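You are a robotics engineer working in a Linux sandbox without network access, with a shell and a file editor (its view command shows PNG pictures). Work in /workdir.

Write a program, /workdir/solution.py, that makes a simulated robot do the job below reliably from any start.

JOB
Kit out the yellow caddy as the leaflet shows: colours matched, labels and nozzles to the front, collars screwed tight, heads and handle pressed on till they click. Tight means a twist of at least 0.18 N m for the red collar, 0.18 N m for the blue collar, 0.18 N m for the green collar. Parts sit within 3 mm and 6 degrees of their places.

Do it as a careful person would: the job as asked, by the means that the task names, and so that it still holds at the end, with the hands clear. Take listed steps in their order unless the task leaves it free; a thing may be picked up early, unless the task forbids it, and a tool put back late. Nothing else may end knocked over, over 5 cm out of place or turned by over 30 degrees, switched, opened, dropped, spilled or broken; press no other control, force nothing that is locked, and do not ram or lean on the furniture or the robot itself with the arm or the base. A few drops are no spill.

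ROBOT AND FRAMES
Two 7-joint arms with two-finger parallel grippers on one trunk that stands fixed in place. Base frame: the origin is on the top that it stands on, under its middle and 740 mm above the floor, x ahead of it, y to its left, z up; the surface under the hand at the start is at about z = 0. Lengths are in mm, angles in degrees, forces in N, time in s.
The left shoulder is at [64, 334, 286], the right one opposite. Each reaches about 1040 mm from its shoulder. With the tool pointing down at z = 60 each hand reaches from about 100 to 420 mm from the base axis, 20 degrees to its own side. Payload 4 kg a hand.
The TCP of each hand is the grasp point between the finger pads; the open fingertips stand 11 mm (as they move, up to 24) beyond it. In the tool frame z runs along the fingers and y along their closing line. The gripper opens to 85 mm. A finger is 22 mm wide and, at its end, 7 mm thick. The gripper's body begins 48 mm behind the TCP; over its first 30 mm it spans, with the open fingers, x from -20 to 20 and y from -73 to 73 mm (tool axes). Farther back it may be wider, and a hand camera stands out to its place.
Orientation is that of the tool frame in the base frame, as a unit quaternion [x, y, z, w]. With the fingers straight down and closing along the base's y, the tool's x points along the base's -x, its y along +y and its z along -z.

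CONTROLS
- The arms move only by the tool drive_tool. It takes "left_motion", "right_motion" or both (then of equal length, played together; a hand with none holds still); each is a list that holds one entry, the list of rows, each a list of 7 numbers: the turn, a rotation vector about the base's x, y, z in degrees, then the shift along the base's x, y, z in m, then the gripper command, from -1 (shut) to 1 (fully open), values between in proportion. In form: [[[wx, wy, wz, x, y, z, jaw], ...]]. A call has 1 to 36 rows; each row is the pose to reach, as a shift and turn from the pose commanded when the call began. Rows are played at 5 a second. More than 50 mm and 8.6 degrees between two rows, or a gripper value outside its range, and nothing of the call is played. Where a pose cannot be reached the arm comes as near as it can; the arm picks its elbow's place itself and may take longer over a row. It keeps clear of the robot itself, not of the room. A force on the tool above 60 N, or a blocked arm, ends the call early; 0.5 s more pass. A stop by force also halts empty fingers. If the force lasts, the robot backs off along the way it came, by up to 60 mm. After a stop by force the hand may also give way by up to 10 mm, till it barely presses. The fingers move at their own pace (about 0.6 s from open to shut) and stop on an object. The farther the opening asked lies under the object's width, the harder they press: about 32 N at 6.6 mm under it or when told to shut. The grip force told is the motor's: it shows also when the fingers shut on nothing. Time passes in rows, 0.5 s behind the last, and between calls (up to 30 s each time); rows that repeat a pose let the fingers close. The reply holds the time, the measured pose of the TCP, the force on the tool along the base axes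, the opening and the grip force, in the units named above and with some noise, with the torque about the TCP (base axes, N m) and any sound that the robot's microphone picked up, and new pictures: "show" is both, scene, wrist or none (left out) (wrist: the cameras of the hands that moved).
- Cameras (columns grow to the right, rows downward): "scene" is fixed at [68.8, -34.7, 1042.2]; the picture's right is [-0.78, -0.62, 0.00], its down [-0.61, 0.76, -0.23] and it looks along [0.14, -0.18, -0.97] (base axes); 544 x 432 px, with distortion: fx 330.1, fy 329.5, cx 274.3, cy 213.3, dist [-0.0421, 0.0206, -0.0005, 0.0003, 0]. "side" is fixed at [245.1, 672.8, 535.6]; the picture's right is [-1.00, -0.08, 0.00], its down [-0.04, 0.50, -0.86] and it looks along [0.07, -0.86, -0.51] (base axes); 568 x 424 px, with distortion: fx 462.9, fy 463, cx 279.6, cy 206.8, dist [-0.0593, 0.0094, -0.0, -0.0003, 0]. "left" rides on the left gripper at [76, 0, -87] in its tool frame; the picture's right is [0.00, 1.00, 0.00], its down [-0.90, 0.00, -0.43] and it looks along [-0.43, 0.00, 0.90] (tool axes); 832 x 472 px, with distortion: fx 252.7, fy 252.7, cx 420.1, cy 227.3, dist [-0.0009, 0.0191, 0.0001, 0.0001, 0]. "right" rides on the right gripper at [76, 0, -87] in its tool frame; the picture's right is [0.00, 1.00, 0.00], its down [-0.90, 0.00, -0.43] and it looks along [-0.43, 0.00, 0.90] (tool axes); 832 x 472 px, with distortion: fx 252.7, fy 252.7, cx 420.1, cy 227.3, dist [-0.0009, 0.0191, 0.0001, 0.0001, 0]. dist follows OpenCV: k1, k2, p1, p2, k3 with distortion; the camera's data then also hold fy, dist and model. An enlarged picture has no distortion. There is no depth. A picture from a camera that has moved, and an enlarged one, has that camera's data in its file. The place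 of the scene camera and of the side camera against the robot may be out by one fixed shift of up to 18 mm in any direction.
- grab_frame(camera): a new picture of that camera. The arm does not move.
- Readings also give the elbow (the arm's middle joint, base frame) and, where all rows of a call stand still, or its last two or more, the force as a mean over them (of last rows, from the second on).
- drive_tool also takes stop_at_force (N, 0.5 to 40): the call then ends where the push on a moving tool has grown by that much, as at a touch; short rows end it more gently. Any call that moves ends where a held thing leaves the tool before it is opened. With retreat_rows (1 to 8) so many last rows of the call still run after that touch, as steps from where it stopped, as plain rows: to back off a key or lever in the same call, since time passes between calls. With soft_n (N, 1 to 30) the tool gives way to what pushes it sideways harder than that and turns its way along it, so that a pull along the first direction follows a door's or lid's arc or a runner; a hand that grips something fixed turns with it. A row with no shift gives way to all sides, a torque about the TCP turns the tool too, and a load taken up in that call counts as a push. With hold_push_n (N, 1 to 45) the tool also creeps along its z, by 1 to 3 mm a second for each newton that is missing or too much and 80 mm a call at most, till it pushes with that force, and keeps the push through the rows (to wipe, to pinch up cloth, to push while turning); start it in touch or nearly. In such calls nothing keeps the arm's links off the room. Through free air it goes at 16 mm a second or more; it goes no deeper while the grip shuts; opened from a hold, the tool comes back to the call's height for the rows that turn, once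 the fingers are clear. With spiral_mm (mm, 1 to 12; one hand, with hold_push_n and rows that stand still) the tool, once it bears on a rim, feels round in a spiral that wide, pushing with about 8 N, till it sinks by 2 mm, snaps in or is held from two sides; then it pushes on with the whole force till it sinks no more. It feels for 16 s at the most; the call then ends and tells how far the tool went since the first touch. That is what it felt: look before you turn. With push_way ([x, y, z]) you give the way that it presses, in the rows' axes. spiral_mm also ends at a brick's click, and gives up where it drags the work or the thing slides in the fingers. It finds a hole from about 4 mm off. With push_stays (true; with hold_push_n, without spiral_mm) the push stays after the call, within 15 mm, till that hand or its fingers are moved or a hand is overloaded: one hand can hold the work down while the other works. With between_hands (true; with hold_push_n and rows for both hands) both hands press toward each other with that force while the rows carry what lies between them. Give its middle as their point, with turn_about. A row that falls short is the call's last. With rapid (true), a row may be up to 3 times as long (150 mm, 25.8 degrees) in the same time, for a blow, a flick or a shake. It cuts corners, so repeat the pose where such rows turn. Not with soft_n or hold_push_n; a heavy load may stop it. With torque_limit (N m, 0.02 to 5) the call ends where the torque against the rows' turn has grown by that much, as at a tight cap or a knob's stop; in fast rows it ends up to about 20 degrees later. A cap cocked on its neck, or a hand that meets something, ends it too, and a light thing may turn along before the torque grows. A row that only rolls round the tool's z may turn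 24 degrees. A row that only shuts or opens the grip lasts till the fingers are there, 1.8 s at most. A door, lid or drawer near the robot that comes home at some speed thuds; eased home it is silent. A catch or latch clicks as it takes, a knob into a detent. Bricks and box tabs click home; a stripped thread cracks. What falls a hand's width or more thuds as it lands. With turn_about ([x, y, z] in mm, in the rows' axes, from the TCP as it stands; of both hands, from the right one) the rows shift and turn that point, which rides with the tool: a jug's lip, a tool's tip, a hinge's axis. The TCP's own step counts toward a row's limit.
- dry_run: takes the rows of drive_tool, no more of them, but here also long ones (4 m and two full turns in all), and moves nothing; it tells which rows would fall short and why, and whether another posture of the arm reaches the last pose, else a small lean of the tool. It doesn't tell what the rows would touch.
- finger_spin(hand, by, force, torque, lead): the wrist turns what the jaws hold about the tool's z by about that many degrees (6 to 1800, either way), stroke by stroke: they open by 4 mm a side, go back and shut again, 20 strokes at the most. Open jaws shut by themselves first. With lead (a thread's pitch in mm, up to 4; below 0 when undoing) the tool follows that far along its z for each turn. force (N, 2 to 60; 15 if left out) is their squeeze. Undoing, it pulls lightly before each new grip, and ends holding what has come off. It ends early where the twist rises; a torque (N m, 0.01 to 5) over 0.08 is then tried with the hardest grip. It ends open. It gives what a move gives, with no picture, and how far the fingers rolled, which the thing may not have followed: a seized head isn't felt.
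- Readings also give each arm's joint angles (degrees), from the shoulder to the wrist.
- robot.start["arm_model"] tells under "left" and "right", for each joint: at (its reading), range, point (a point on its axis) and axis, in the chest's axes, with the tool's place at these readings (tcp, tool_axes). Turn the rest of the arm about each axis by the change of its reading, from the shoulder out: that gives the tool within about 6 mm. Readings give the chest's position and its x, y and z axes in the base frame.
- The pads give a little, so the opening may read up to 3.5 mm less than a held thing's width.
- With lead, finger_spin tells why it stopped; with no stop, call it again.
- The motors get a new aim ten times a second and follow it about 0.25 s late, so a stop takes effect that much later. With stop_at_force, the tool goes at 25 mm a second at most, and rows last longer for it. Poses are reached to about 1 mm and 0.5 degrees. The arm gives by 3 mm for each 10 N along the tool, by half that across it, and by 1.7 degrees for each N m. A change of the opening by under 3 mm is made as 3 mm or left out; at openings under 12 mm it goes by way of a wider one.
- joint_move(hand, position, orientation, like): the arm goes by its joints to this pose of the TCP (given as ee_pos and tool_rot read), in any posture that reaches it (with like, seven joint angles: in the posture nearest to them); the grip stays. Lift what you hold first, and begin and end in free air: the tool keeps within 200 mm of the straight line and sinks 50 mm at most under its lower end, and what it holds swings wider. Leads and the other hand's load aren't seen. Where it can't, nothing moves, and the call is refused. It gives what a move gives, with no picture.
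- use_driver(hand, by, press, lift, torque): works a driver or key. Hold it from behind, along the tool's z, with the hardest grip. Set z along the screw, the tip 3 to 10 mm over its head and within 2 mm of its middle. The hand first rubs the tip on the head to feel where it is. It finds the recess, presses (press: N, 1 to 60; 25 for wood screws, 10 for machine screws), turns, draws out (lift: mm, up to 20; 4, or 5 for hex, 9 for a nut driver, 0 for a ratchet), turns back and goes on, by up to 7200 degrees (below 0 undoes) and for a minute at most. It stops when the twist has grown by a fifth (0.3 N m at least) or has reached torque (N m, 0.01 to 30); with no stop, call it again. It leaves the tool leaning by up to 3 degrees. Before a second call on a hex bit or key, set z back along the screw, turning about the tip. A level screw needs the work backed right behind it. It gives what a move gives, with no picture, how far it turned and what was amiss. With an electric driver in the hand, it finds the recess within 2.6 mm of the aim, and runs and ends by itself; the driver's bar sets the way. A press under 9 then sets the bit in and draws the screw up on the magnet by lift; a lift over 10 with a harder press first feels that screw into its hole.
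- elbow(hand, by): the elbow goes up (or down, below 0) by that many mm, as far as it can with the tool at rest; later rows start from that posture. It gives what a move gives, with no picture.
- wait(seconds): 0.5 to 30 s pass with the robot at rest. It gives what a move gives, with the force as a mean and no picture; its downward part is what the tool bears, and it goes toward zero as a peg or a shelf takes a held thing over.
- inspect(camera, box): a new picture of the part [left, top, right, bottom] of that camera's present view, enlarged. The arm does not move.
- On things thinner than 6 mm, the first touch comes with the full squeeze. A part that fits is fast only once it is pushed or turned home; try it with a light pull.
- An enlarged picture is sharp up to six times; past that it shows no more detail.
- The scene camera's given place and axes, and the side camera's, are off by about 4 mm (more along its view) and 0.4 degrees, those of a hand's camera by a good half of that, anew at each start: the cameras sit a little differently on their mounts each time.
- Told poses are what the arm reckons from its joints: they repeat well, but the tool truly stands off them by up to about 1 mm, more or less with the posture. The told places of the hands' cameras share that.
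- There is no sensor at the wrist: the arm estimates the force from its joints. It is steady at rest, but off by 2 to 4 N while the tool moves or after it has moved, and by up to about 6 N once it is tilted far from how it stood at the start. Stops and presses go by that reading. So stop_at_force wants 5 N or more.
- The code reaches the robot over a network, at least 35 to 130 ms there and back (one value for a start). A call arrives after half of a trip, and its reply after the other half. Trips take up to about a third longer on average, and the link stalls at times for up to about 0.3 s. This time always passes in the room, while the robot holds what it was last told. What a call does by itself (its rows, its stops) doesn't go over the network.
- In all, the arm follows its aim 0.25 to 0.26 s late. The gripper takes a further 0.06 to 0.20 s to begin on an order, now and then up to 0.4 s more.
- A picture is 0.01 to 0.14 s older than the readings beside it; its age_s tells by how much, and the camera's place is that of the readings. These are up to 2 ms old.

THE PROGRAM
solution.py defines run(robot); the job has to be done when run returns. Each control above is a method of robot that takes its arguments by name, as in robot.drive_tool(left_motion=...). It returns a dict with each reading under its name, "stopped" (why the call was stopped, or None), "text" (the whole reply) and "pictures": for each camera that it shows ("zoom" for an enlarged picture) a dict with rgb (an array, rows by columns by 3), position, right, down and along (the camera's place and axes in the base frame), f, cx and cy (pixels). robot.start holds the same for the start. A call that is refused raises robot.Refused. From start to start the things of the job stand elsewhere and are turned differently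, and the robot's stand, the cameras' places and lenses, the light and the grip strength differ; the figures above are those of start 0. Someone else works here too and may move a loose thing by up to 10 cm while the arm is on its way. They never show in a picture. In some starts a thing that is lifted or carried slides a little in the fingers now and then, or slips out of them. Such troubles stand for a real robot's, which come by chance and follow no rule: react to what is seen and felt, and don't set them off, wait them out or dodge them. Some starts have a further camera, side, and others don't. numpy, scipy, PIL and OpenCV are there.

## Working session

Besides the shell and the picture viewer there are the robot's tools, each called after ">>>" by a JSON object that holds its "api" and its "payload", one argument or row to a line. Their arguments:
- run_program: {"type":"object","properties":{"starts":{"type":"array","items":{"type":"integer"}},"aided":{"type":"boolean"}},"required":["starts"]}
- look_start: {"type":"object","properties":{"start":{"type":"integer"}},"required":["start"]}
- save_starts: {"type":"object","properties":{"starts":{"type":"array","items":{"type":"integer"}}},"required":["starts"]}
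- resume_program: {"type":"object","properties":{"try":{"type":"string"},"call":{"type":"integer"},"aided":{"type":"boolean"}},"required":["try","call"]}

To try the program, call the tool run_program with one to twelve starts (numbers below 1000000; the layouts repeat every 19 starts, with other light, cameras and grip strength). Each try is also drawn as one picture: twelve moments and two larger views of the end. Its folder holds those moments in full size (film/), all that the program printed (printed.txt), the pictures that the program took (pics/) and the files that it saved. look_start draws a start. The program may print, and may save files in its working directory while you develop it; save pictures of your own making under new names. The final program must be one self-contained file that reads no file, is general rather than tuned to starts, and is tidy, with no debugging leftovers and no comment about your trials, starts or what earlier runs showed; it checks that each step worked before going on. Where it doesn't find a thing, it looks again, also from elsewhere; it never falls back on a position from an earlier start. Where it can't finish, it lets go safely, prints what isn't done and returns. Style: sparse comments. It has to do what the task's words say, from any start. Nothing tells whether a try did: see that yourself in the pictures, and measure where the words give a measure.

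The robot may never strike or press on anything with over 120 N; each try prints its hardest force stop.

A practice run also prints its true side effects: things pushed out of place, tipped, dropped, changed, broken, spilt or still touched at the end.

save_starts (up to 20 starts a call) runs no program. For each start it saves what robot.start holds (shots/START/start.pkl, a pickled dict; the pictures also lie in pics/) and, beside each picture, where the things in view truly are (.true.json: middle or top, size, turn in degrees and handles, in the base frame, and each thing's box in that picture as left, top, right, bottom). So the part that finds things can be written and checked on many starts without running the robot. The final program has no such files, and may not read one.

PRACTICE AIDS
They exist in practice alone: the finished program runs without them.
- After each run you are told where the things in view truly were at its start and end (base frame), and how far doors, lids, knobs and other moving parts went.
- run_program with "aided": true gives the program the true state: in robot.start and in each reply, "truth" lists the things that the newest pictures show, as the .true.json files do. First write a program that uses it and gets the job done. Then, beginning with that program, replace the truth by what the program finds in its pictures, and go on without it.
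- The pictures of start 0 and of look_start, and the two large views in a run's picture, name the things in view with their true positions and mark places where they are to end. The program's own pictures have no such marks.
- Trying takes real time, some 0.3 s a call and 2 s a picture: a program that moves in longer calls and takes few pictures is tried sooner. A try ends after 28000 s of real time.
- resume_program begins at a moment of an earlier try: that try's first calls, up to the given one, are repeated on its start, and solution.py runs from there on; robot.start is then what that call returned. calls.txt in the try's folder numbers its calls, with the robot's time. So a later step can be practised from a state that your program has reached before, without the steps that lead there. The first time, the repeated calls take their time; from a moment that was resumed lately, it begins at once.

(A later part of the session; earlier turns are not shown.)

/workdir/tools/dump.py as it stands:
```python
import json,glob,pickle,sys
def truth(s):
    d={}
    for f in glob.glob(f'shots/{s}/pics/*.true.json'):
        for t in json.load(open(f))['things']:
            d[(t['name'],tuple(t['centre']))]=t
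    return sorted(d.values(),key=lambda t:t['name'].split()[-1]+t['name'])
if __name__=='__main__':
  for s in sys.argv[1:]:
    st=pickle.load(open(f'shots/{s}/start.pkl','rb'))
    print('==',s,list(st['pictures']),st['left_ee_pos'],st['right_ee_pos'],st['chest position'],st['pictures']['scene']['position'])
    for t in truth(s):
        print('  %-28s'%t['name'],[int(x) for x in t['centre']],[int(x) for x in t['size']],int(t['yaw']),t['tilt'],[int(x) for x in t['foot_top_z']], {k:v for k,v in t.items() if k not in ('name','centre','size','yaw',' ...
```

View /tmp/a.png

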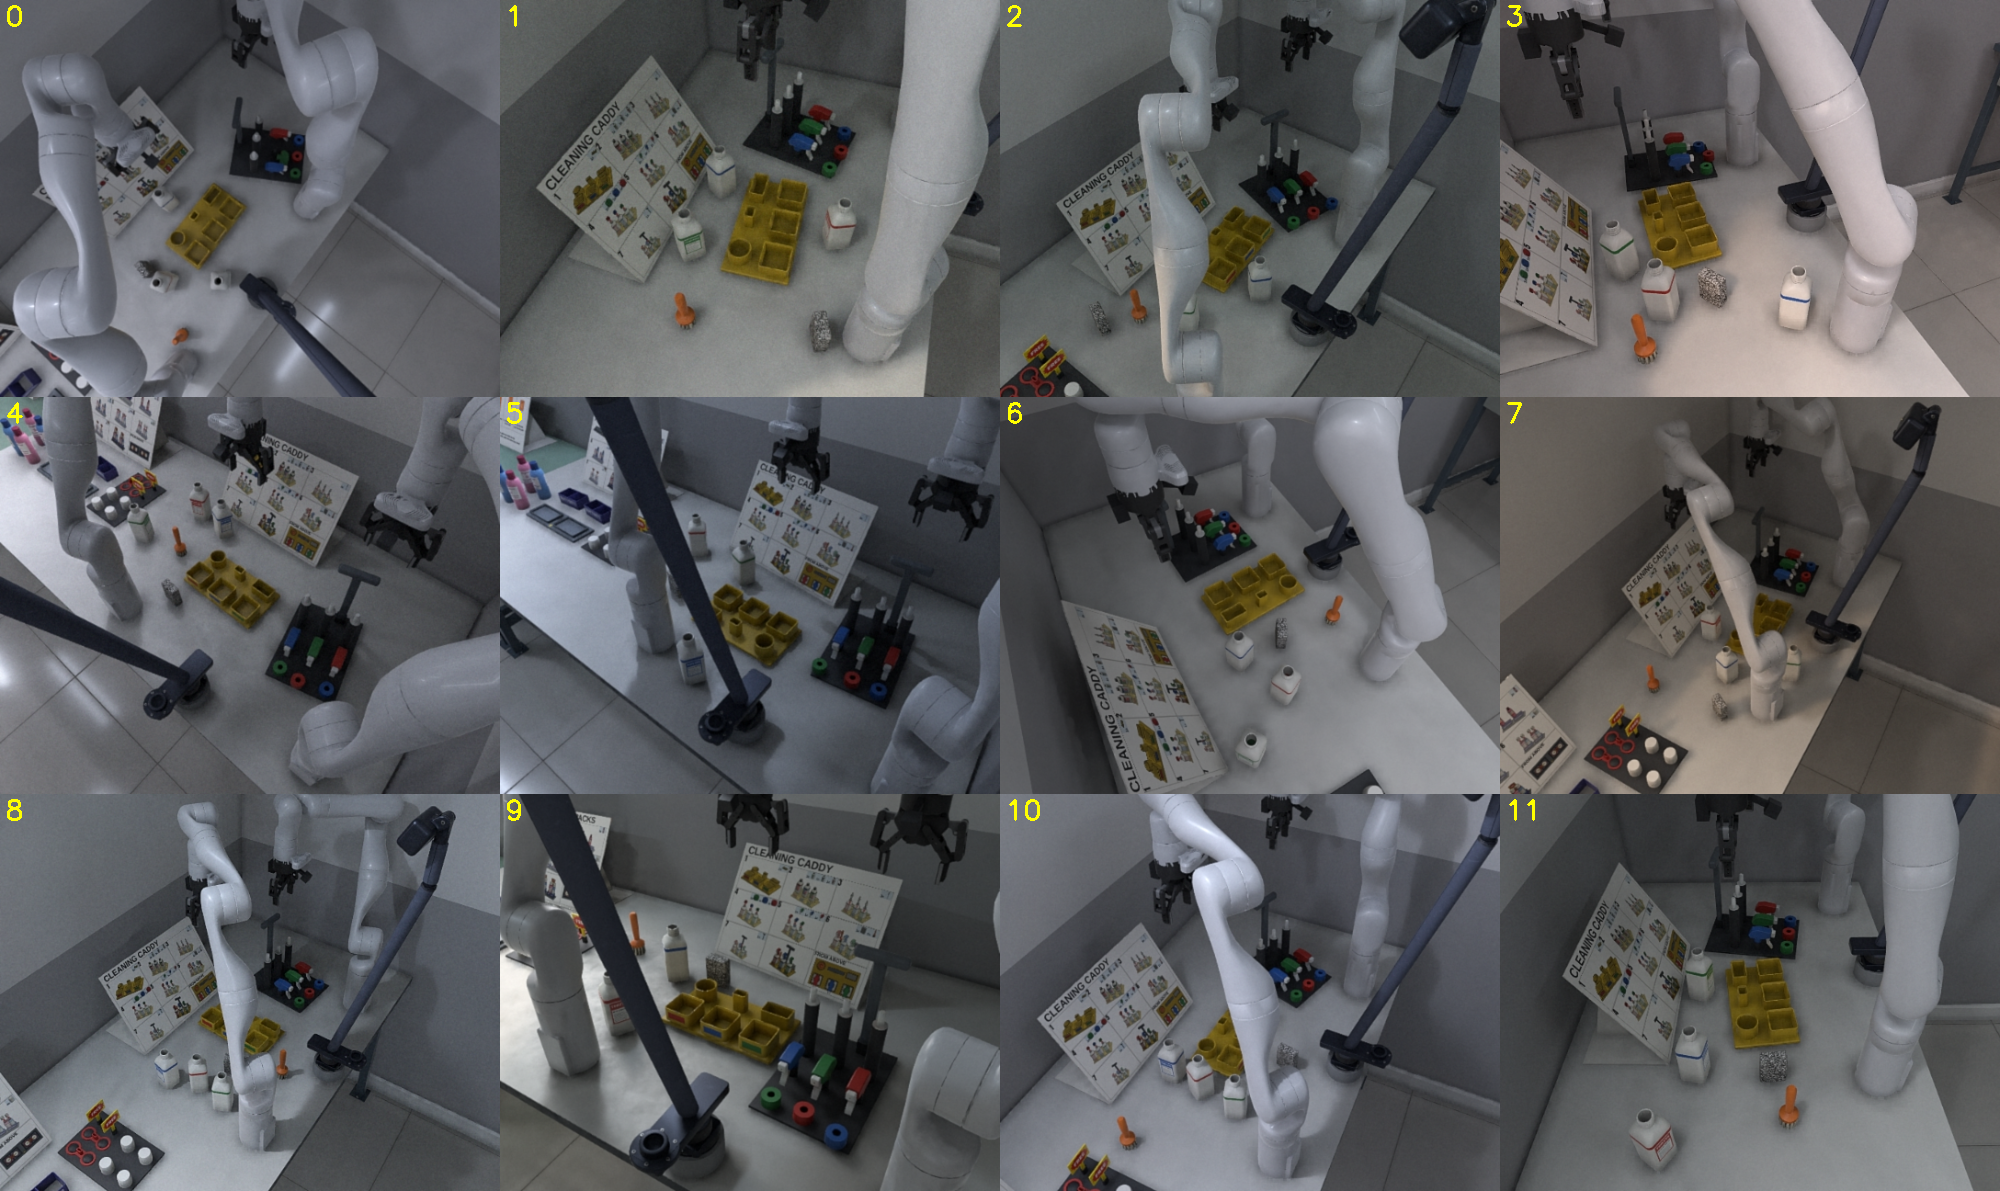

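View /tmp/b.png

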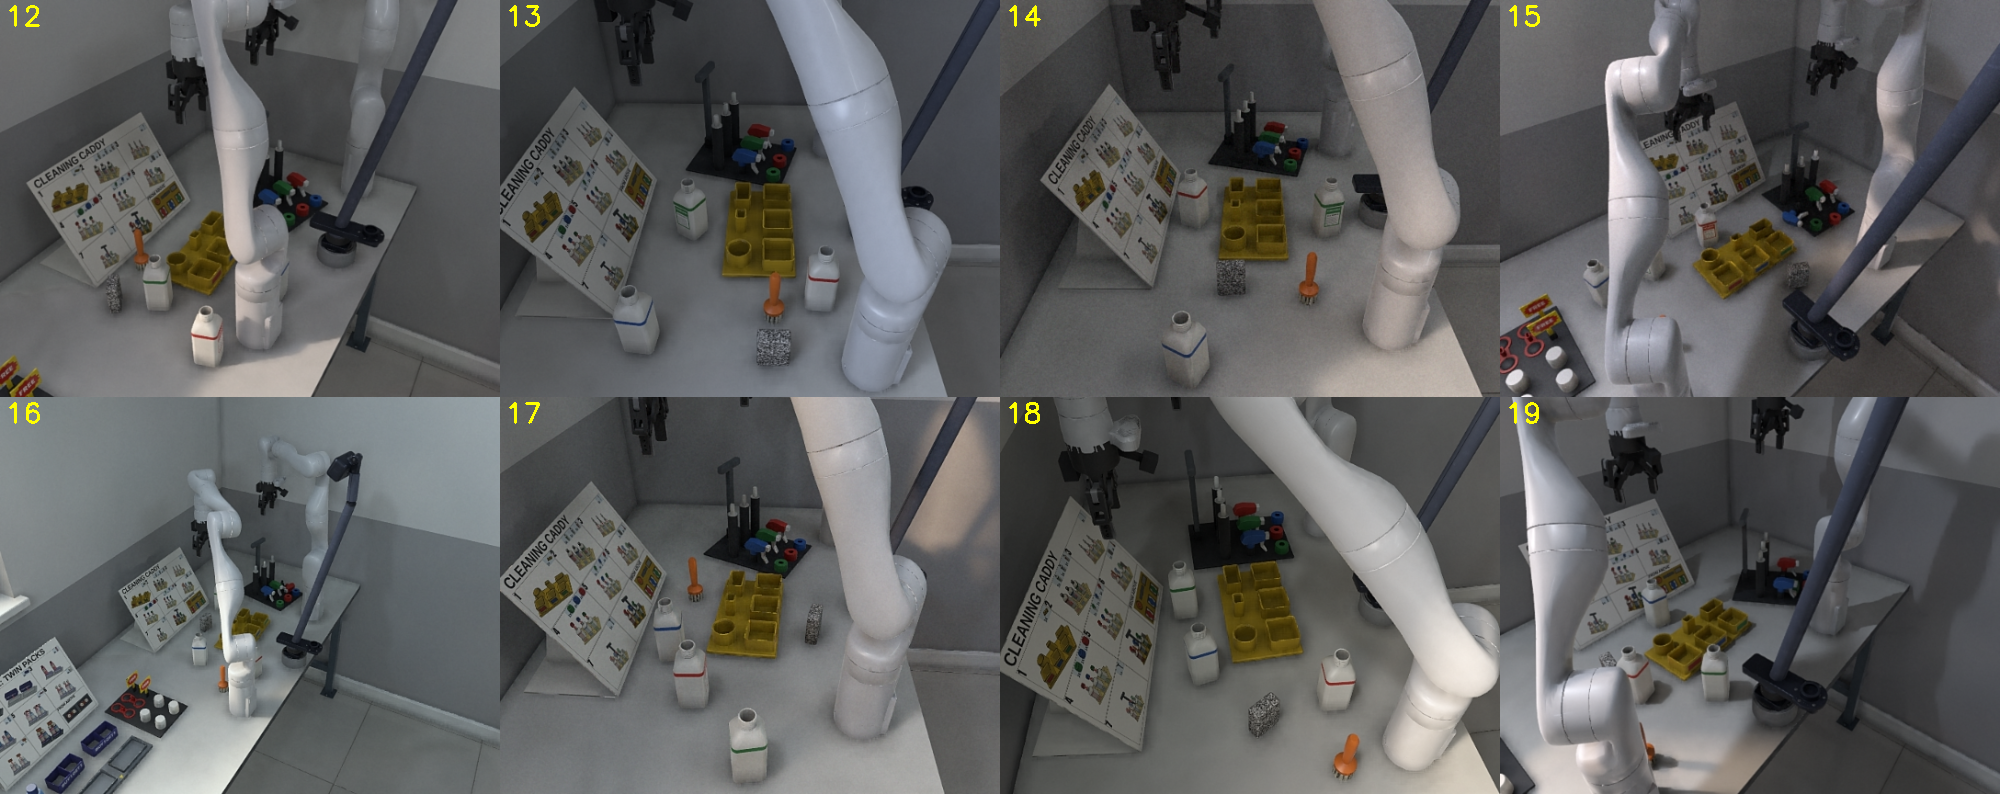

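```bash
cd /workdir; cat > tools/tab.py <<'E'
from dump import *
import numpy as np
for s in range(19):
    st=pickle.load(open(f'shots/{s}/start.pkl','rb'))
    T=truth(s); g=lambda n:[t for t in T if n in t['name']]
    f=lambda t:'(%d,%d,%d%s)'%(t['centre'][0],t['centre'][1],t['yaw'],' T%d'%t['tilt'] if t['tilt'] else '')
    print(s,'side' in st['pictures'],'caddy',*map(f,g('cleaning')),'bot',*map(f,g('bottle')),'pum',*map(f,g('pum')),'br',*map(f,g('brush')),'hdl',*map(f,g('handle')))
    h=g('handle')[0]; a=np.radians(h['yaw']); R=np.array([[np.cos(a),np.sin(a)],[-np.sin(a),np.cos(a)]])
    def r(t):
        p=R@(np.array(t['centre'][:2])-h['centre'][:2]); return '%s(%d,%d,%d%s)'%(t['name'][0],round(p[0]),round(p[1]),(t['yaw']-h['yaw']+180)%360-180,' T%d'%t['tilt'] if t['tilt'] else '')
    print('     col',*map(r,g('collar')),'head',*map(r,g('head')),'tube',*map(r,g('tube')))
E
PYTHONPATH=tools python3 tools/tab.py
```

```text
0 True caddy (288,-56,-88) bot (442,-36,81) (128,49,128) (264,165,107) pum (342,180,169) br (118,258,175) hdl (389,-364,-59)
     col b(33,-211,0) g(-95,-211,0) r(-31,-211,0) head b(-95,-138,0 T3) g(-51,-151,-45 T90) r(33,-139,0 T3) tube d(-94,-63,0) d(-30,-64,0) d(34,-64,0)
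1 True caddy (324,146,-84) bot (469,68,-30) (467,257,-135) (169,123,115) pum (150,361,-65) br (406,413,-27) hdl (435,-210,-99)
     col b(35,-211,0) g(-109,-226,75) r(-38,-230,72) head b(-93,-139,0 T3) g(-29,-139,0 T3) r(35,-139,0 T3) tube d(-93,-64,0) d(-29,-63,0) d(34,-63,0)
2 True caddy (321,-85,-86) bot (164,-16,-44) (254,169,32) (351,121,143) pum (420,303,159) br (362,227,-166) hdl (408,-432,-108)
     col b(53,-232,-147 T7) g(-95,-225,-121) r(-21,-230,-45) head b(-94,-139,0 T3) g(-30,-138,0 T3) r(34,-138,0 T3) tube d(-93,-63,0) d(-30,-62,0) d(34,-63,0)
3 True caddy (317,-81,-88) bot (156,260,56) (457,18,-56) (394,154,65) pum (292,160,125) br (443,241,144) hdl (388,-397,-94)
     col b(34,-211,0) g(-95,-211,0) r(-29,-232,-34) head b(-95,-139,0 T3) g(-30,-138,0 T3) r(34,-139,0 T3) tube d(-94,-63,0) d(-31,-63,0) d(34,-64,0)
4 True caddy (305,132,-91) bot (464,306,-25) (278,505,27) (476,421,-69) pum (165,238,83) br (307,355,-49) hdl (414,-186,-77)
     col b(35,-210,0) g(-93,-212,0) r(-38,-222,167) head b(-94,-139,0 T3) g(-30,-139,0 T3) r(35,-138,0 T3) tube d(-94,-64,0) d(-30,-63,0) d(35,-62,0)
5 True caddy (236,173,90) bot (33,175,-33) (389,297,158) (412,503,39) pum (223,417,-105) br (290,455,170) hdl (450,-149,-84)
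     col b(36,-211,0) g(-111,-214,-100) r(-28,-211,0) head b(-93,-139,0 T3) g(-29,-139,0 T3) r(35,-138,0 T3) tube d(-93,-64,0) d(-30,-63,0) d(35,-63,0)
6 True caddy (239,-14,5) bot (367,151,24) (449,365,126) (311,277,-64) pum (245,150,-117) br (87,164,-174) hdl (388,-273,-85)
     col b(36,-210,0) g(-93,-211,0) r(-28,-210,0) head b(-92,-138,0 T3) g(-29,-138,0 T3) r(35,-138,0 T3) tube d(-93,-63,0) d(-30,-63,0) d(35,-62,0)
7 True caddy (227,53,-86) bot (224,284,-19) (45,178,111) (363,159,-84) pum (171,417,151) br (404,441,-125) hdl (405,-257,-83)
     col b(35,-211,0) g(-93,-211,0) r(-29,-211,0) head b(-94,-139,0 T3) g(-29,-138,0 T3) r(34,-138,0 T3) tube d(-93,-63,0) d(-30,-63,0) d(35,-63,0)
8 True caddy (335,8,177) bot (392,320,168) (200,294,114) (301,282,42) pum (247,178,18) br (112,102,155) hdl (427,-317,-95)
     col b(33,-212,0) g(-96,-210,0) r(-32,-212,0) head b(-95,-138,0 T3) g(-31,-138,0 T3) r(33,-140,0 T3) tube d(-95,-63,0) d(-31,-63,0) d(34,-63,0)
9 True caddy (305,120,-90) bot (396,333,135) (303,426,149) (175,319,-30) pum (421,227,-87) br (438,497,-73) hdl (354,-163,-92)
     col b(37,-226,162) g(-94,-211,0) r(-30,-211,0) head b(-93,-138,0 T3) g(-30,-138,0 T3) r(35,-138,0 T3) tube d(-94,-63,0) d(-30,-63,0) d(34,-63,0)
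10 True caddy (321,29,-92) bot (415,219,-178) (211,248,110) (321,232,59) pum (148,59,-9) br (406,446,33) hdl (398,-341,-106)
     col b(34,-211,0) g(-93,-211,0) r(-30,-210,0) head b(-94,-138,0 T3) g(-30,-139,0 T3) r(34,-138,0 T3) tube d(-93,-62,0) d(-30,-63,0) d(35,-63,0)
11 True caddy (305,111,-83) bot (446,312,-102) (451,70,-108) (499,492,-126) pum (281,325,5) br (255,426,112) hdl (419,-219,-98)
     col b(33,-211,0) g(-95,-210,0) r(-31,-210,0) head b(-95,-138,0 T3) g(-31,-139,0 T3) r(34,-139,0 T3) tube d(-94,-63,0) d(-30,-63,0) d(34,-63,0)
12 True caddy (293,158,-86) bot (82,202,-176) (303,361,116) (119,435,-73) pum (389,417,-54) br (419,280,-65) hdl (350,-203,-104)
     col b(34,-211,0) g(-94,-211,0) r(-30,-211,0) head b(-93,-139,0 T3) g(-29,-139,0 T3) r(35,-139,0 T3) tube d(-93,-63,0) d(-30,-63,0) d(34,-64,0)
13 True caddy (251,10,-90) bot (456,294,85) (402,10,147) (134,195,-94) pum (223,323,-179) br (222,233,52) hdl (399,-329,-105)
     col b(51,-214,-5) g(-96,-211,0) r(-31,-211,0) head b(-94,-138,0 T3) g(-31,-139,-1 T3) r(33,-139,0 T3) tube d(-94,-62,0) d(-31,-63,0) d(34,-63,0)
14 True caddy (305,20,-90) bot (413,414,62) (137,50,-165) (444,14,68) pum (348,237,4) br (199,256,51) hdl (380,-354,-105)
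     col b(37,-222,59) g(-96,-210,0) r(-32,-210,0) head b(-95,-138,0 T3) g(-31,-139,0 T3) r(33,-139,0 T3) tube d(-95,-63,0) d(-31,-63,0) d(34,-63,0)
15 True caddy (292,-52,-91) bot (425,309,12) (421,176,-155) (422,-13,-110) pum (133,-97,-120) br (205,254,97) hdl (446,-402,-93)
     col b(32,-212,0) g(-96,-210,0) r(-30,-229,113) head b(-124,-142,-180 T107) g(-32,-139,0 T3) r(32,-138,0 T3) tube d(-95,-62,0) d(-31,-63,0) d(33,-63,0)
16 True caddy (265,-53,-86) bot (331,186,117) (458,-182,-61) (108,149,169) pum (428,-9,-97) br (167,281,105) hdl (403,-452,-101)
     col b(33,-211,0) g(-96,-210,0) r(-32,-210,0) head b(-94,-138,0 T3) g(-31,-138,0 T3) r(43,-152,-48 T90) tube d(-94,-62,0) d(-31,-62,0) d(34,-63,0)
17 True caddy (288,58,-92) bot (439,191,10) (253,445,103) (370,307,-85) pum (138,115,-102) br (426,-5,-21) hdl (374,-312,-114)
     col b(36,-211,0) g(-92,-212,0) r(-28,-210,0) head b(-92,-140,0 T3) g(-29,-139,0 T3) r(35,-139,0 T3) tube d(-93,-63,0) d(-29,-63,0) d(34,-62,0)
18 True caddy (283,-27,-87) bot (412,122,-77) (443,-57,-85) (170,216,-93) pum (310,255,-146) br (188,357,59) hdl (403,-319,-87)
     col b(35,-229,92) g(-95,-210,0) r(-31,-211,0) head b(-95,-138,0 T3) g(-31,-139,0 T3) r(33,-139,0 T3) tube d(-94,-62,0) d(-30,-62,0) d(33,-63,0)
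```

```bash
cd /workdir; mkdir -p dev; cat > dev/xlib.py <<'E'
import numpy as np, pickle, cv2
from scipy.spatial.transform import Rotation as Rot
def down(yaw=0.0):
    return Rot.from_euler('z',yaw,degrees=True)*Rot.from_quat([0,1,0,0])
class X:
    def __init__(s,robot):
        s.r=robot; s.last=robot.start; s.jaw={h:np.clip(s.last[h+'_width']/42.5-1,-1,1) for h in('left','right')}; s.n=0
    def pose(s,h): return np.array(s.last[h+'_ee_pos'],float),Rot.from_quat(s.last[h+'_tool_rot'])
    def go(s,h,p=None,R=None,w=None,step=45,astep=8,hold=0,**kw):
        p0,R0=s.pose(h); p=p0 if p is None else np.array(p,float); R=R0 if R is None else R
        if w is not None: s.jaw[h]=float(np.clip(w/42.5-1,-1,1))
        rv=(R*R0.inv()).as_rotvec(degrees=True); d=p-p0
        n=int(max(1,np.ceil(np.linalg.norm(d)/step),np.ceil(np.linalg.norm(rv)/astep)))
        n=min(n,36-hold)
        rows=[[*(rv*(i+1)/n),*(d*(i+1)/n/1000),s.jaw[h]] for i in range(n)]
        rows+= [rows[-1]]*hold
        rows=[[float(v) for v in r] for r in rows]
        s.last=s.r.drive_tool(**{h+'_motion':[rows]},**kw); s.say(h); return s.last
    def say(s,h):
        L=s.last
        extra=[l for l in L['text'].split('\n') if not l.startswith(('left_','right_','chest','clock'))]
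        print('t%.1f'%L['clock'],h,L[h+'_ee_pos'],'F',L[h+'_force'],'T',L[h+'_torque'],'w',L[h+'_width'],L[h+'_gripper_force'],L['stopped'],[e[:300] for e in extra])
    def snap(s,cam,name,box=None):
        r=s.r.inspect(camera=cam,box=box) if box else s.r.grab_frame(camera=cam)
        p=r['pictures']['zoom' if box else cam]
        pickle.dump((p,r.get('truth')),open(name+'.pkl','wb')); cv2.imwrite(name+'.png',p['rgb'][:,:,::-1]); return r
    def look(s,h,campos,target,up=(0,0,1)):
        a=np.array(target,float)-campos; a/=np.linalg.norm(a)
        dn=np.array(up,float); dn=dn-a*(dn@a); dn/=np.linalg.norm(dn); rt=np.cross(dn,a)
        C=np.array([[0,1,0],[-.9028,0,-.4301],[-.4301,0,.9028]]).T
        R=Rot.from_matrix(np.array([rt,dn,a]).T@C.T)
        return s.go(h,np.array(campos)-R.apply([76,0,-87]),R)
E
cat > dev/e1.py <<'E'
def run(robot):
    x=X(robot)
    print(robot.start.keys()); print(robot.start['truth'] if 'truth' in robot.start else None)
    x.look('left',np.array([330,0,400.]),[700,0,330])
    r=x.snap('left','leaf'); print(r['text']); print(r.keys())
    r=x.snap('left','leafz',[260,0,580,260]); print(r['text']); print({k:(v if k!='rgb' else v.shape) for k,v in r['pictures']['zoom'].items()})
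    for i in range(3):
        for j in range(3):
            r=x.snap('left',f'leaf{i}{j}',[270+95*j,20+70*i,270+95*j+120,20+70*i+95]); print(r['clock'] if 'clock' in r else None, r['pictures']['zoom']['rgb'].shape)
E
cat dev/xlib.py dev/e1.py > solution.py
```

```text
(no output)
```

>>> {"api": "run_program", "payload": {
  "starts": [0],
  "aided": true
}}

```text
start 0: the program ran to its end; ended at 3 s after 12 calls; force stops 0; side effects: none; picture: runs/002_start0/film.png
truly, at the start (base frame, mm): cleaning caddy middle [288.0, -56.0, 29.0], turned -88.0 degrees; red-banded sprayer bottle middle [264.0, 165.0, 70.0], turned 107.0 degrees; dip tube middle [287.0, -316.0, 88.0], turned -59.0 degrees; blue-banded sprayer bottle middle [442.0, -36.0, 70.0], turned 81.0 degrees; dip tube middle [319.0, -371.0, 88.0], turned -59.0 degrees; green-banded sprayer bottle middle [128.0, 49.0, 70.0], turned 128.0 degrees; dip tube middle [352.0, -426.0, 88.0], turned -59.0 degrees; scrubbing brush middle [118.0, 258.0, 59.0], turned 175.0 degrees; pumice block middle [342.0, 180.0, 38.0], turned 169.0 degrees; red collar middle [192.0, -446.0, 19.0], turned -59.0 degrees; red trigger head middle [287.0, -464.0, 46.0], turned -59.0 degrees; blue collar middle [225.0, -501.0, 19.0], turned -59.0 degrees; blue trigger head middle [222.0, -354.0, 46.0], turned -59.0 degrees; green collar middle [159.0, -391.0, 19.0], turned -59.0 degrees; green trigger head middle [233.0, -398.0, 20.0], turned -104.0 degrees; caddy handle middle [389.0, -364.0, 125.0], turned -59.0 degrees
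truly, at the end (base frame, mm): cleaning caddy middle [288.0, -56.0, 29.0], turned -88.0 degrees; red-banded sprayer bottle middle [264.0, 165.0, 70.0], turned 107.0 degrees; dip tube middle [287.0, -316.0, 88.0], turned -59.0 degrees; blue-banded sprayer bottle middle [442.0, -36.0, 70.0], turned 81.0 degrees; dip tube middle [319.0, -371.0, 88.0], turned -59.0 degrees; green-banded sprayer bottle middle [128.0, 49.0, 70.0], turned 128.0 degrees; dip tube middle [352.0, -426.0, 88.0], turned -59.0 degrees; scrubbing brush middle [118.0, 258.0, 59.0], turned 175.0 degrees; pumice block middle [342.0, 180.0, 38.0], turned 169.0 degrees; red collar middle [192.0, -446.0, 19.0], turned -59.0 degrees; red trigger head middle [287.0, -464.0, 46.0], turned -59.0 degrees; blue collar middle [225.0, -501.0, 19.0], turned -59.0 degrees; blue trigger head middle [222.0, -354.0, 46.0], turned -59.0 degrees; green collar middle [159.0, -391.0, 19.0], turned -59.0 degrees; green trigger head middle [233.0, -398.0, 20.0], turned -104.0 degrees; caddy handle middle [389.0, -364.0, 125.0], turned -59.0 degrees
[442.0, -36.0, 70.0], 'size': [54.0, 54.0, 140.0], 'yaw': 81.0, 'tilt': 0, 'foot_top_z': [0.0, 140.0]}, {'name': 'dip tube', 'centre': [319.0, -371.0, 88.0], 'size': [26.0, 26.0, 158.0], 'yaw': -59.0, 'tilt': 0, 'foot_top_z': [10.0, 167.0]}, {'name': 'green-banded sprayer bottle', 'centre': [128.0, 49.0, 70.0], 'size': [54.0, 54.0, 140.0], 'yaw': 128.0, 'tilt': 0, 'foot_top_z': [0.0, 140.0]}, {'name': 'dip tube', 'centre': [352.0, -426.0, 88.0], 'size': [26.0, 26.0, 158.0], 'yaw': -59.0, 'tilt': 0, 'foot_top_z': [10.0, 167.0]}, {'name': 'scrubbing brush', 'centre': [118.0, 258.0, 59.0], 'size': [38.0, 38.0, 118.0], 'yaw': 175.0, 'tilt': 0, 'foot_top_z': [0.0, 118.0]}, {'name':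 'pumice block', 'centre': [342.0, 180.0, 38.0], 'size': [55.0, 26.0, 75.0], 'yaw': 169.0, 'tilt': 0, 'foot_top_z': [0.0, 75.0]}, {'name': 'red collar', 'centre': [192.0, -446.0, 19.0], 'size': [36.0, 36.0, 21.0], 'yaw': -59.0, 'tilt': 0, 'foot_top_z': [8.0, 29.0]}, {'name': 'red trigger head', 'centre': [287.0, -464.0, 46.0], 'size': [24.0, 74.0, 62.0], 'yaw': -59.0, 'tilt': 3, 'foot_top_z': [13.0, 79.0]}, {'name': 'blue collar', 'centre': [225.0, -501.0, 19.0], 'size': [36.0, 36.0, 21.0], 'yaw': -59.0, 'tilt': 0, 'foot_top_z': [8.0, 29.0]}, {'name': 'blue trigger head', 'centre': [222.0, -354.0, 46.0], 'size': [24.0, 74.0, 62.0], 'yaw': -59.0, 'tilt': 3, 'foot_top_z': [13.0, 79.0]}, {'name': 'green collar', 'centre': [159.0, -391.0, 19.0], 'size': [36.0, 36.0, 21.0], 'yaw': -59.0, 'tilt': 0, 'foot_top_z': [8.0, 29.0]}, {'name': 'green trigger head', 'centre': [233.0, -398.0, 20.0], 'size': [24.0, 74.0, 62.0], 'yaw': -104.0, 'tilt': 90, 'foot_top_z': [8.0, 32.0]}, {'name': 'caddy handle', 'centre': [389.0, -364.0, 125.0], 'size': [100.0, 20.0, 234.0], 'yaw': -59.0, 'tilt': 0, 'foot_top_z': [8.0, 242.0]}]
t2.1 left [445.1, -0.0, 410.6] F [-1.0, -1.5, -1.1] T [-0.08, -0.37, 0.23] w 85.3 0.1 None ["left joints allow a turn about the tool's z of: [90.0, -260.0]"]
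taken
dict_keys(['stopped', 'text', 'taken', 'truth', 'pictures'])
1.84 times; it has an f, cx and cy of its own
{'position': array([330.8,   0.8, 400.1]), 'right': array([0.0028, 1.    , 0.0015]), 'down': array([ 0.1875, -0.002 ,  0.9823]), 'along': array([ 0.9823, -0.0025, -0.1875]), 'f': 464.6, 'cx': 416.1, 'cy': 413.3, 'age_s': 0.042, 'rgb': (474, 832, 3)}
None (474, 832, 3)
None (474, 832, 3)
None (474, 832, 3)
None (474, 832, 3)
None (474, 832, 3)
None (474, 832, 3)
None (474, 832, 3)
None (474, 832, 3)
None (474, 832, 3)
```

```bash
cd /workdir; ls runs runs/002_start0 runs/002_start0/*/ | head -80; cat runs/002_start0/calls.txt | cut -c1-200 | head -5; python3 -c "
import cv2,numpy as np,glob
d=glob.glob('runs/002_start0/**/leaf.png',recursive=True)[0][:-8]
cv2.imwrite('/tmp/a.png',np.vstack([cv2.imread(d+n)[::-1,::-1] for n in ['leaf.png','leafz.png']]))"
```

```text
runs:
002_start0

runs/002_start0:
calls.txt
film
film.png
leaf.pkl
leaf.png
leaf00.pkl
leaf00.png
leaf01.pkl
leaf01.png
leaf02.pkl
leaf02.png
leaf10.pkl
leaf10.png
leaf11.pkl
leaf11.png
leaf12.pkl
leaf12.png
leaf20.pkl
leaf20.png
leaf21.pkl
leaf21.png
leaf22.pkl
leaf22.png
leafz.pkl
leafz.png
pics
printed.txt
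solution.py

runs/002_start0/film/:
00_0s.png
01_0s.png
02_0s.png
03_0s.png
04_0s.png
05_0s.png
06_3s.png
07_3s.png
08_3s.png
09_3s.png
10_3s.png
11_3s.png

runs/002_start0/pics/:
000_left.json
000_left.png
000_right.json
000_right.png
000_scene.json
000_scene.png
000_side.json
000_side.png
002_left.json
002_left.png
003_zoom.json
003_zoom.png
004_zoom.json
004_zoom.png
005_zoom.json
005_zoom.png
006_zoom.json
006_zoom.png
007_zoom.json
007_zoom.png
008_zoom.json
008_zoom.png
009_zoom.json
009_zoom.png
010_zoom.json
010_zoom.png
011_zoom.json
011_zoom.png
012_zoom.json
012_zoom.png
1 2.1 s drive_tool
2 2.1 s grab_frame
3 2.2 s inspect
4 2.3 s inspect
5 2.3 s inspect
```

View /tmp/a.png

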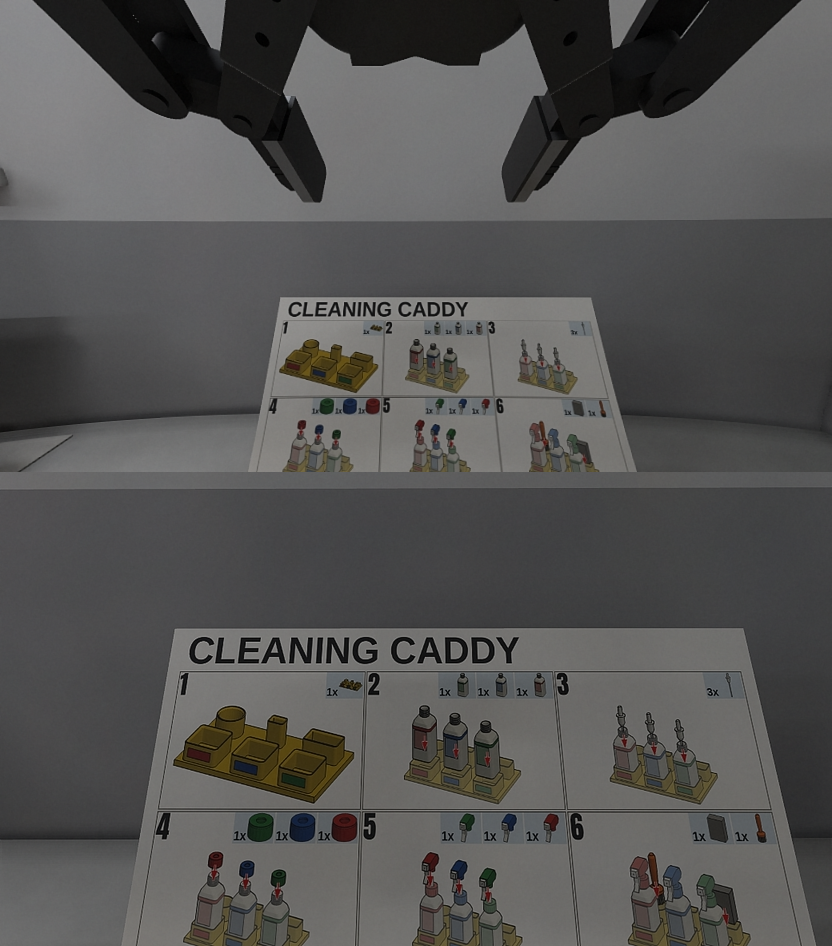

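```bash
cd /workdir; cat >> dev/xlib.py <<'E'
    def zoom(s,h,name,P,rad):
        p,R=s.pose(h); c=p+R.apply([76,0,-87]); v=R.inv().apply(np.array(P)-c)
        z=v@[-.4301,0,.9028]; u=420+252.7*v[1]/z; w=227+252.7*(v@[-.9028,0,-.4301])/z; r=252.7*rad/z
        box=[max(0,u-r*1.76),max(0,w-r),min(832,u+r*1.76),min(472,w+r)]
        return s.snap(h,name,[int(b) for b in box])
E
cat > dev/e1.py <<'E'
def run(robot):
    x=X(robot)
    x.look('left',np.array([330,0,400.]),[620,0,200])
    x.zoom('left','L',[600,-20,130],170)
    for i,P in enumerate([[650,0,200],[600,0,120],[550,0,50]]):
        for j,y in enumerate([110,-30,-170]):
            x.zoom('left',f'L{i}{j}',[P[0],y,P[2]],60)
    x.look('left',np.array([150,-56,380.]),[300,-56,0])
    x.zoom('left','C0',[288,-56,30],100)
    x.look('left',np.array([288,-56,330.]),[320,-56,0])
    x.zoom('left','C1',[288,-56,30],100)
    x.look('left',np.array([250,200,330.]),[300,200,0])
    x.snap('left','B0')
    x.zoom('left','B1',[118,258,60],80)
    x.zoom('left','B2',[128,49,70],90)
    x.look('right',np.array([200,-420,370.]),[260,-400,0])
    x.zoom('right','T0',[260,-400,60],190)
    x.look('right',np.array([150,-250,260.]),[220,-400,60])
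    x.zoom('right','T1',[260,-400,80],150)
    x.zoom('right','T2',[222,-354,40],55)
    x.zoom('right','T3',[233,-398,20],55)
    x.zoom('right','T4',[287,-316,140],45)
    x.zoom('right','T5',[170,-410,20],55)
E
cat dev/xlib.py dev/e1.py > solution.py
```

```text
(no output)
```

>>> {"api": "run_program", "payload": {
  "starts": [0],
  "aided": true
}}

```text
start 0: the program ran to its end; ended at 14 s after 27 calls; force stops 0; side effects: none; picture: runs/003_start0/film.png
truly, at the start (base frame, mm): cleaning caddy middle [288.0, -56.0, 29.0], turned -88.0 degrees; red-banded sprayer bottle middle [264.0, 165.0, 70.0], turned 107.0 degrees; dip tube middle [287.0, -316.0, 88.0], turned -59.0 degrees; blue-banded sprayer bottle middle [442.0, -36.0, 70.0], turned 81.0 degrees; dip tube middle [319.0, -371.0, 88.0], turned -59.0 degrees; green-banded sprayer bottle middle [128.0, 49.0, 70.0], turned 128.0 degrees; dip tube middle [352.0, -426.0, 88.0], turned -59.0 degrees; scrubbing brush middle [118.0, 258.0, 59.0], turned 175.0 degrees; pumice block middle [342.0, 180.0, 38.0], turned 169.0 degrees; red collar middle [192.0, -446.0, 19.0], turned -59.0 degrees; red trigger head middle [287.0, -464.0, 46.0], turned -59.0 degrees; blue collar middle [225.0, -501.0, 19.0], turned -59.0 degrees; blue trigger head middle [222.0, -354.0, 46.0], turned -59.0 degrees; green collar middle [159.0, -391.0, 19.0], turned -59.0 degrees; green trigger head middle [233.0, -398.0, 20.0], turned -104.0 degrees; caddy handle middle [389.0, -364.0, 125.0], turned -59.0 degrees
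truly, at the end (base frame, mm): cleaning caddy middle [288.0, -56.0, 29.0], turned -88.0 degrees; red-banded sprayer bottle middle [264.0, 165.0, 70.0], turned 107.0 degrees; dip tube middle [287.0, -316.0, 88.0], turned -59.0 degrees; blue-banded sprayer bottle middle [442.0, -36.0, 70.0], turned 81.0 degrees; dip tube middle [319.0, -371.0, 88.0], turned -59.0 degrees; green-banded sprayer bottle middle [128.0, 49.0, 70.0], turned 128.0 degrees; dip tube middle [352.0, -426.0, 88.0], turned -59.0 degrees; scrubbing brush middle [118.0, 258.0, 59.0], turned 175.0 degrees; pumice block middle [342.0, 180.0, 38.0], turned 169.0 degrees; red collar middle [192.0, -446.0, 19.0], turned -59.0 degrees; red trigger head middle [287.0, -464.0, 46.0], turned -59.0 degrees; blue collar middle [225.0, -501.0, 19.0], turned -59.0 degrees; blue trigger head middle [222.0, -354.0, 46.0], turned -59.0 degrees; green collar middle [159.0, -391.0, 19.0], turned -59.0 degrees; green trigger head middle [233.0, -398.0, 20.0], turned -104.0 degrees; caddy handle middle [389.0, -364.0, 125.0], turned -59.0 degrees
t1.4 left [439.1, 0.1, 361.8] F [-0.5, -0.5, -1.5] T [-0.09, -0.24, 0.15] w 85.3 0.1 None ["left joints allow a turn about the tool's z of: [60.0, -360.0]"]
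t4.0 left [219.5, -56.2, 288.5] F [-0.1, 0.7, -1.4] T [-0.05, -0.04, 0.0] w 85.3 0.2 None ["left joints allow a turn about the tool's z of: [120.0, -330.0]"]
t5.2 left [330.1, -55.9, 222.2] F [-1.1, 0.0, -0.3] T [-0.29, -0.21, -0.06] w 85.3 0.1 None ["left joints allow a turn about the tool's z of: [100.0, -350.0]"]
t7.8 left [297.8, 199.6, 225.2] F [-0.1, -0.7, -1.4] T [-0.11, -0.11, -0.15] w 85.3 0.1 None ["left joints allow a turn about the tool's z of: [10.0, -360.0]"]
t9.7 right [246.2, -404.3, 266.3] F [0.8, 1.2, 0.6] T [-0.2, 0.08, 0.06] w 85.3 0.1 None ["right joints allow a turn about the tool's z of: [20.0, -360.0]"]
t13.8 right [196.0, -342.0, 199.6] F [0.3, 0.7, -0.7] T [-0.18, -0.01, 0.07] w 85.3 0.0 None ["right hand out of reach, approached as far as the arm can: row 11 (row 11: the arm would meet the robot's body; short by 10.0 mm and 7.0 degrees)", "right joints allow a turn about the tool's z of: [0.0, -10.0]"]
```

```bash
cd /workdir; cat > tools/mont.py <<'E'
import cv2,numpy as np,sys,os
# mont.py dir cols scale names...
d,cols,sc=sys.argv[1],int(sys.argv[2]),float(sys.argv[3]); ims=[]
g=float(os.environ.get('G',0.6)); fl=int(os.environ.get('FL',1))
for n in sys.argv[4:]:
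    im=cv2.imread(os.path.join(d,n if n.endswith('.png') or n.endswith('.jpg') else n+'.png'))
    if fl: im=im[::-1,::-1]
    im=(255*(im/255.)**g).astype(np.uint8)
    im=cv2.resize(im,None,fx=sc,fy=sc,interpolation=cv2.INTER_AREA)
    cv2.putText(im,os.path.basename(n).split('.')[0],(4,16),0,0.5,(0,255,255),1); ims.append(im)
H=max(i.shape[0] for i in ims);W=max(i.shape[1] for i in ims)
ims=[cv2.copyMakeBorder(i,0,H-i.shape[0],0,W-i.shape[1],0) for i in ims]
while len(ims)%cols: ims.append(ims[0]*0)
cv2.imwrite(os.environ.get('O','/tmp/a.png'),np.vstack([np.hstack(ims[i:i+cols]) for i in range(0,len(ims),cols)]))
E
python3 tools/mont.py runs/003_start0 3 0.8 L00 L01 L02 L10 L11 L12 L20 L21 L22; O=/tmp/b.png python3 tools/mont.py runs/003_start0 2 1 C0 C1 T0 T1 T2 T3
```

```text
(no output)
```

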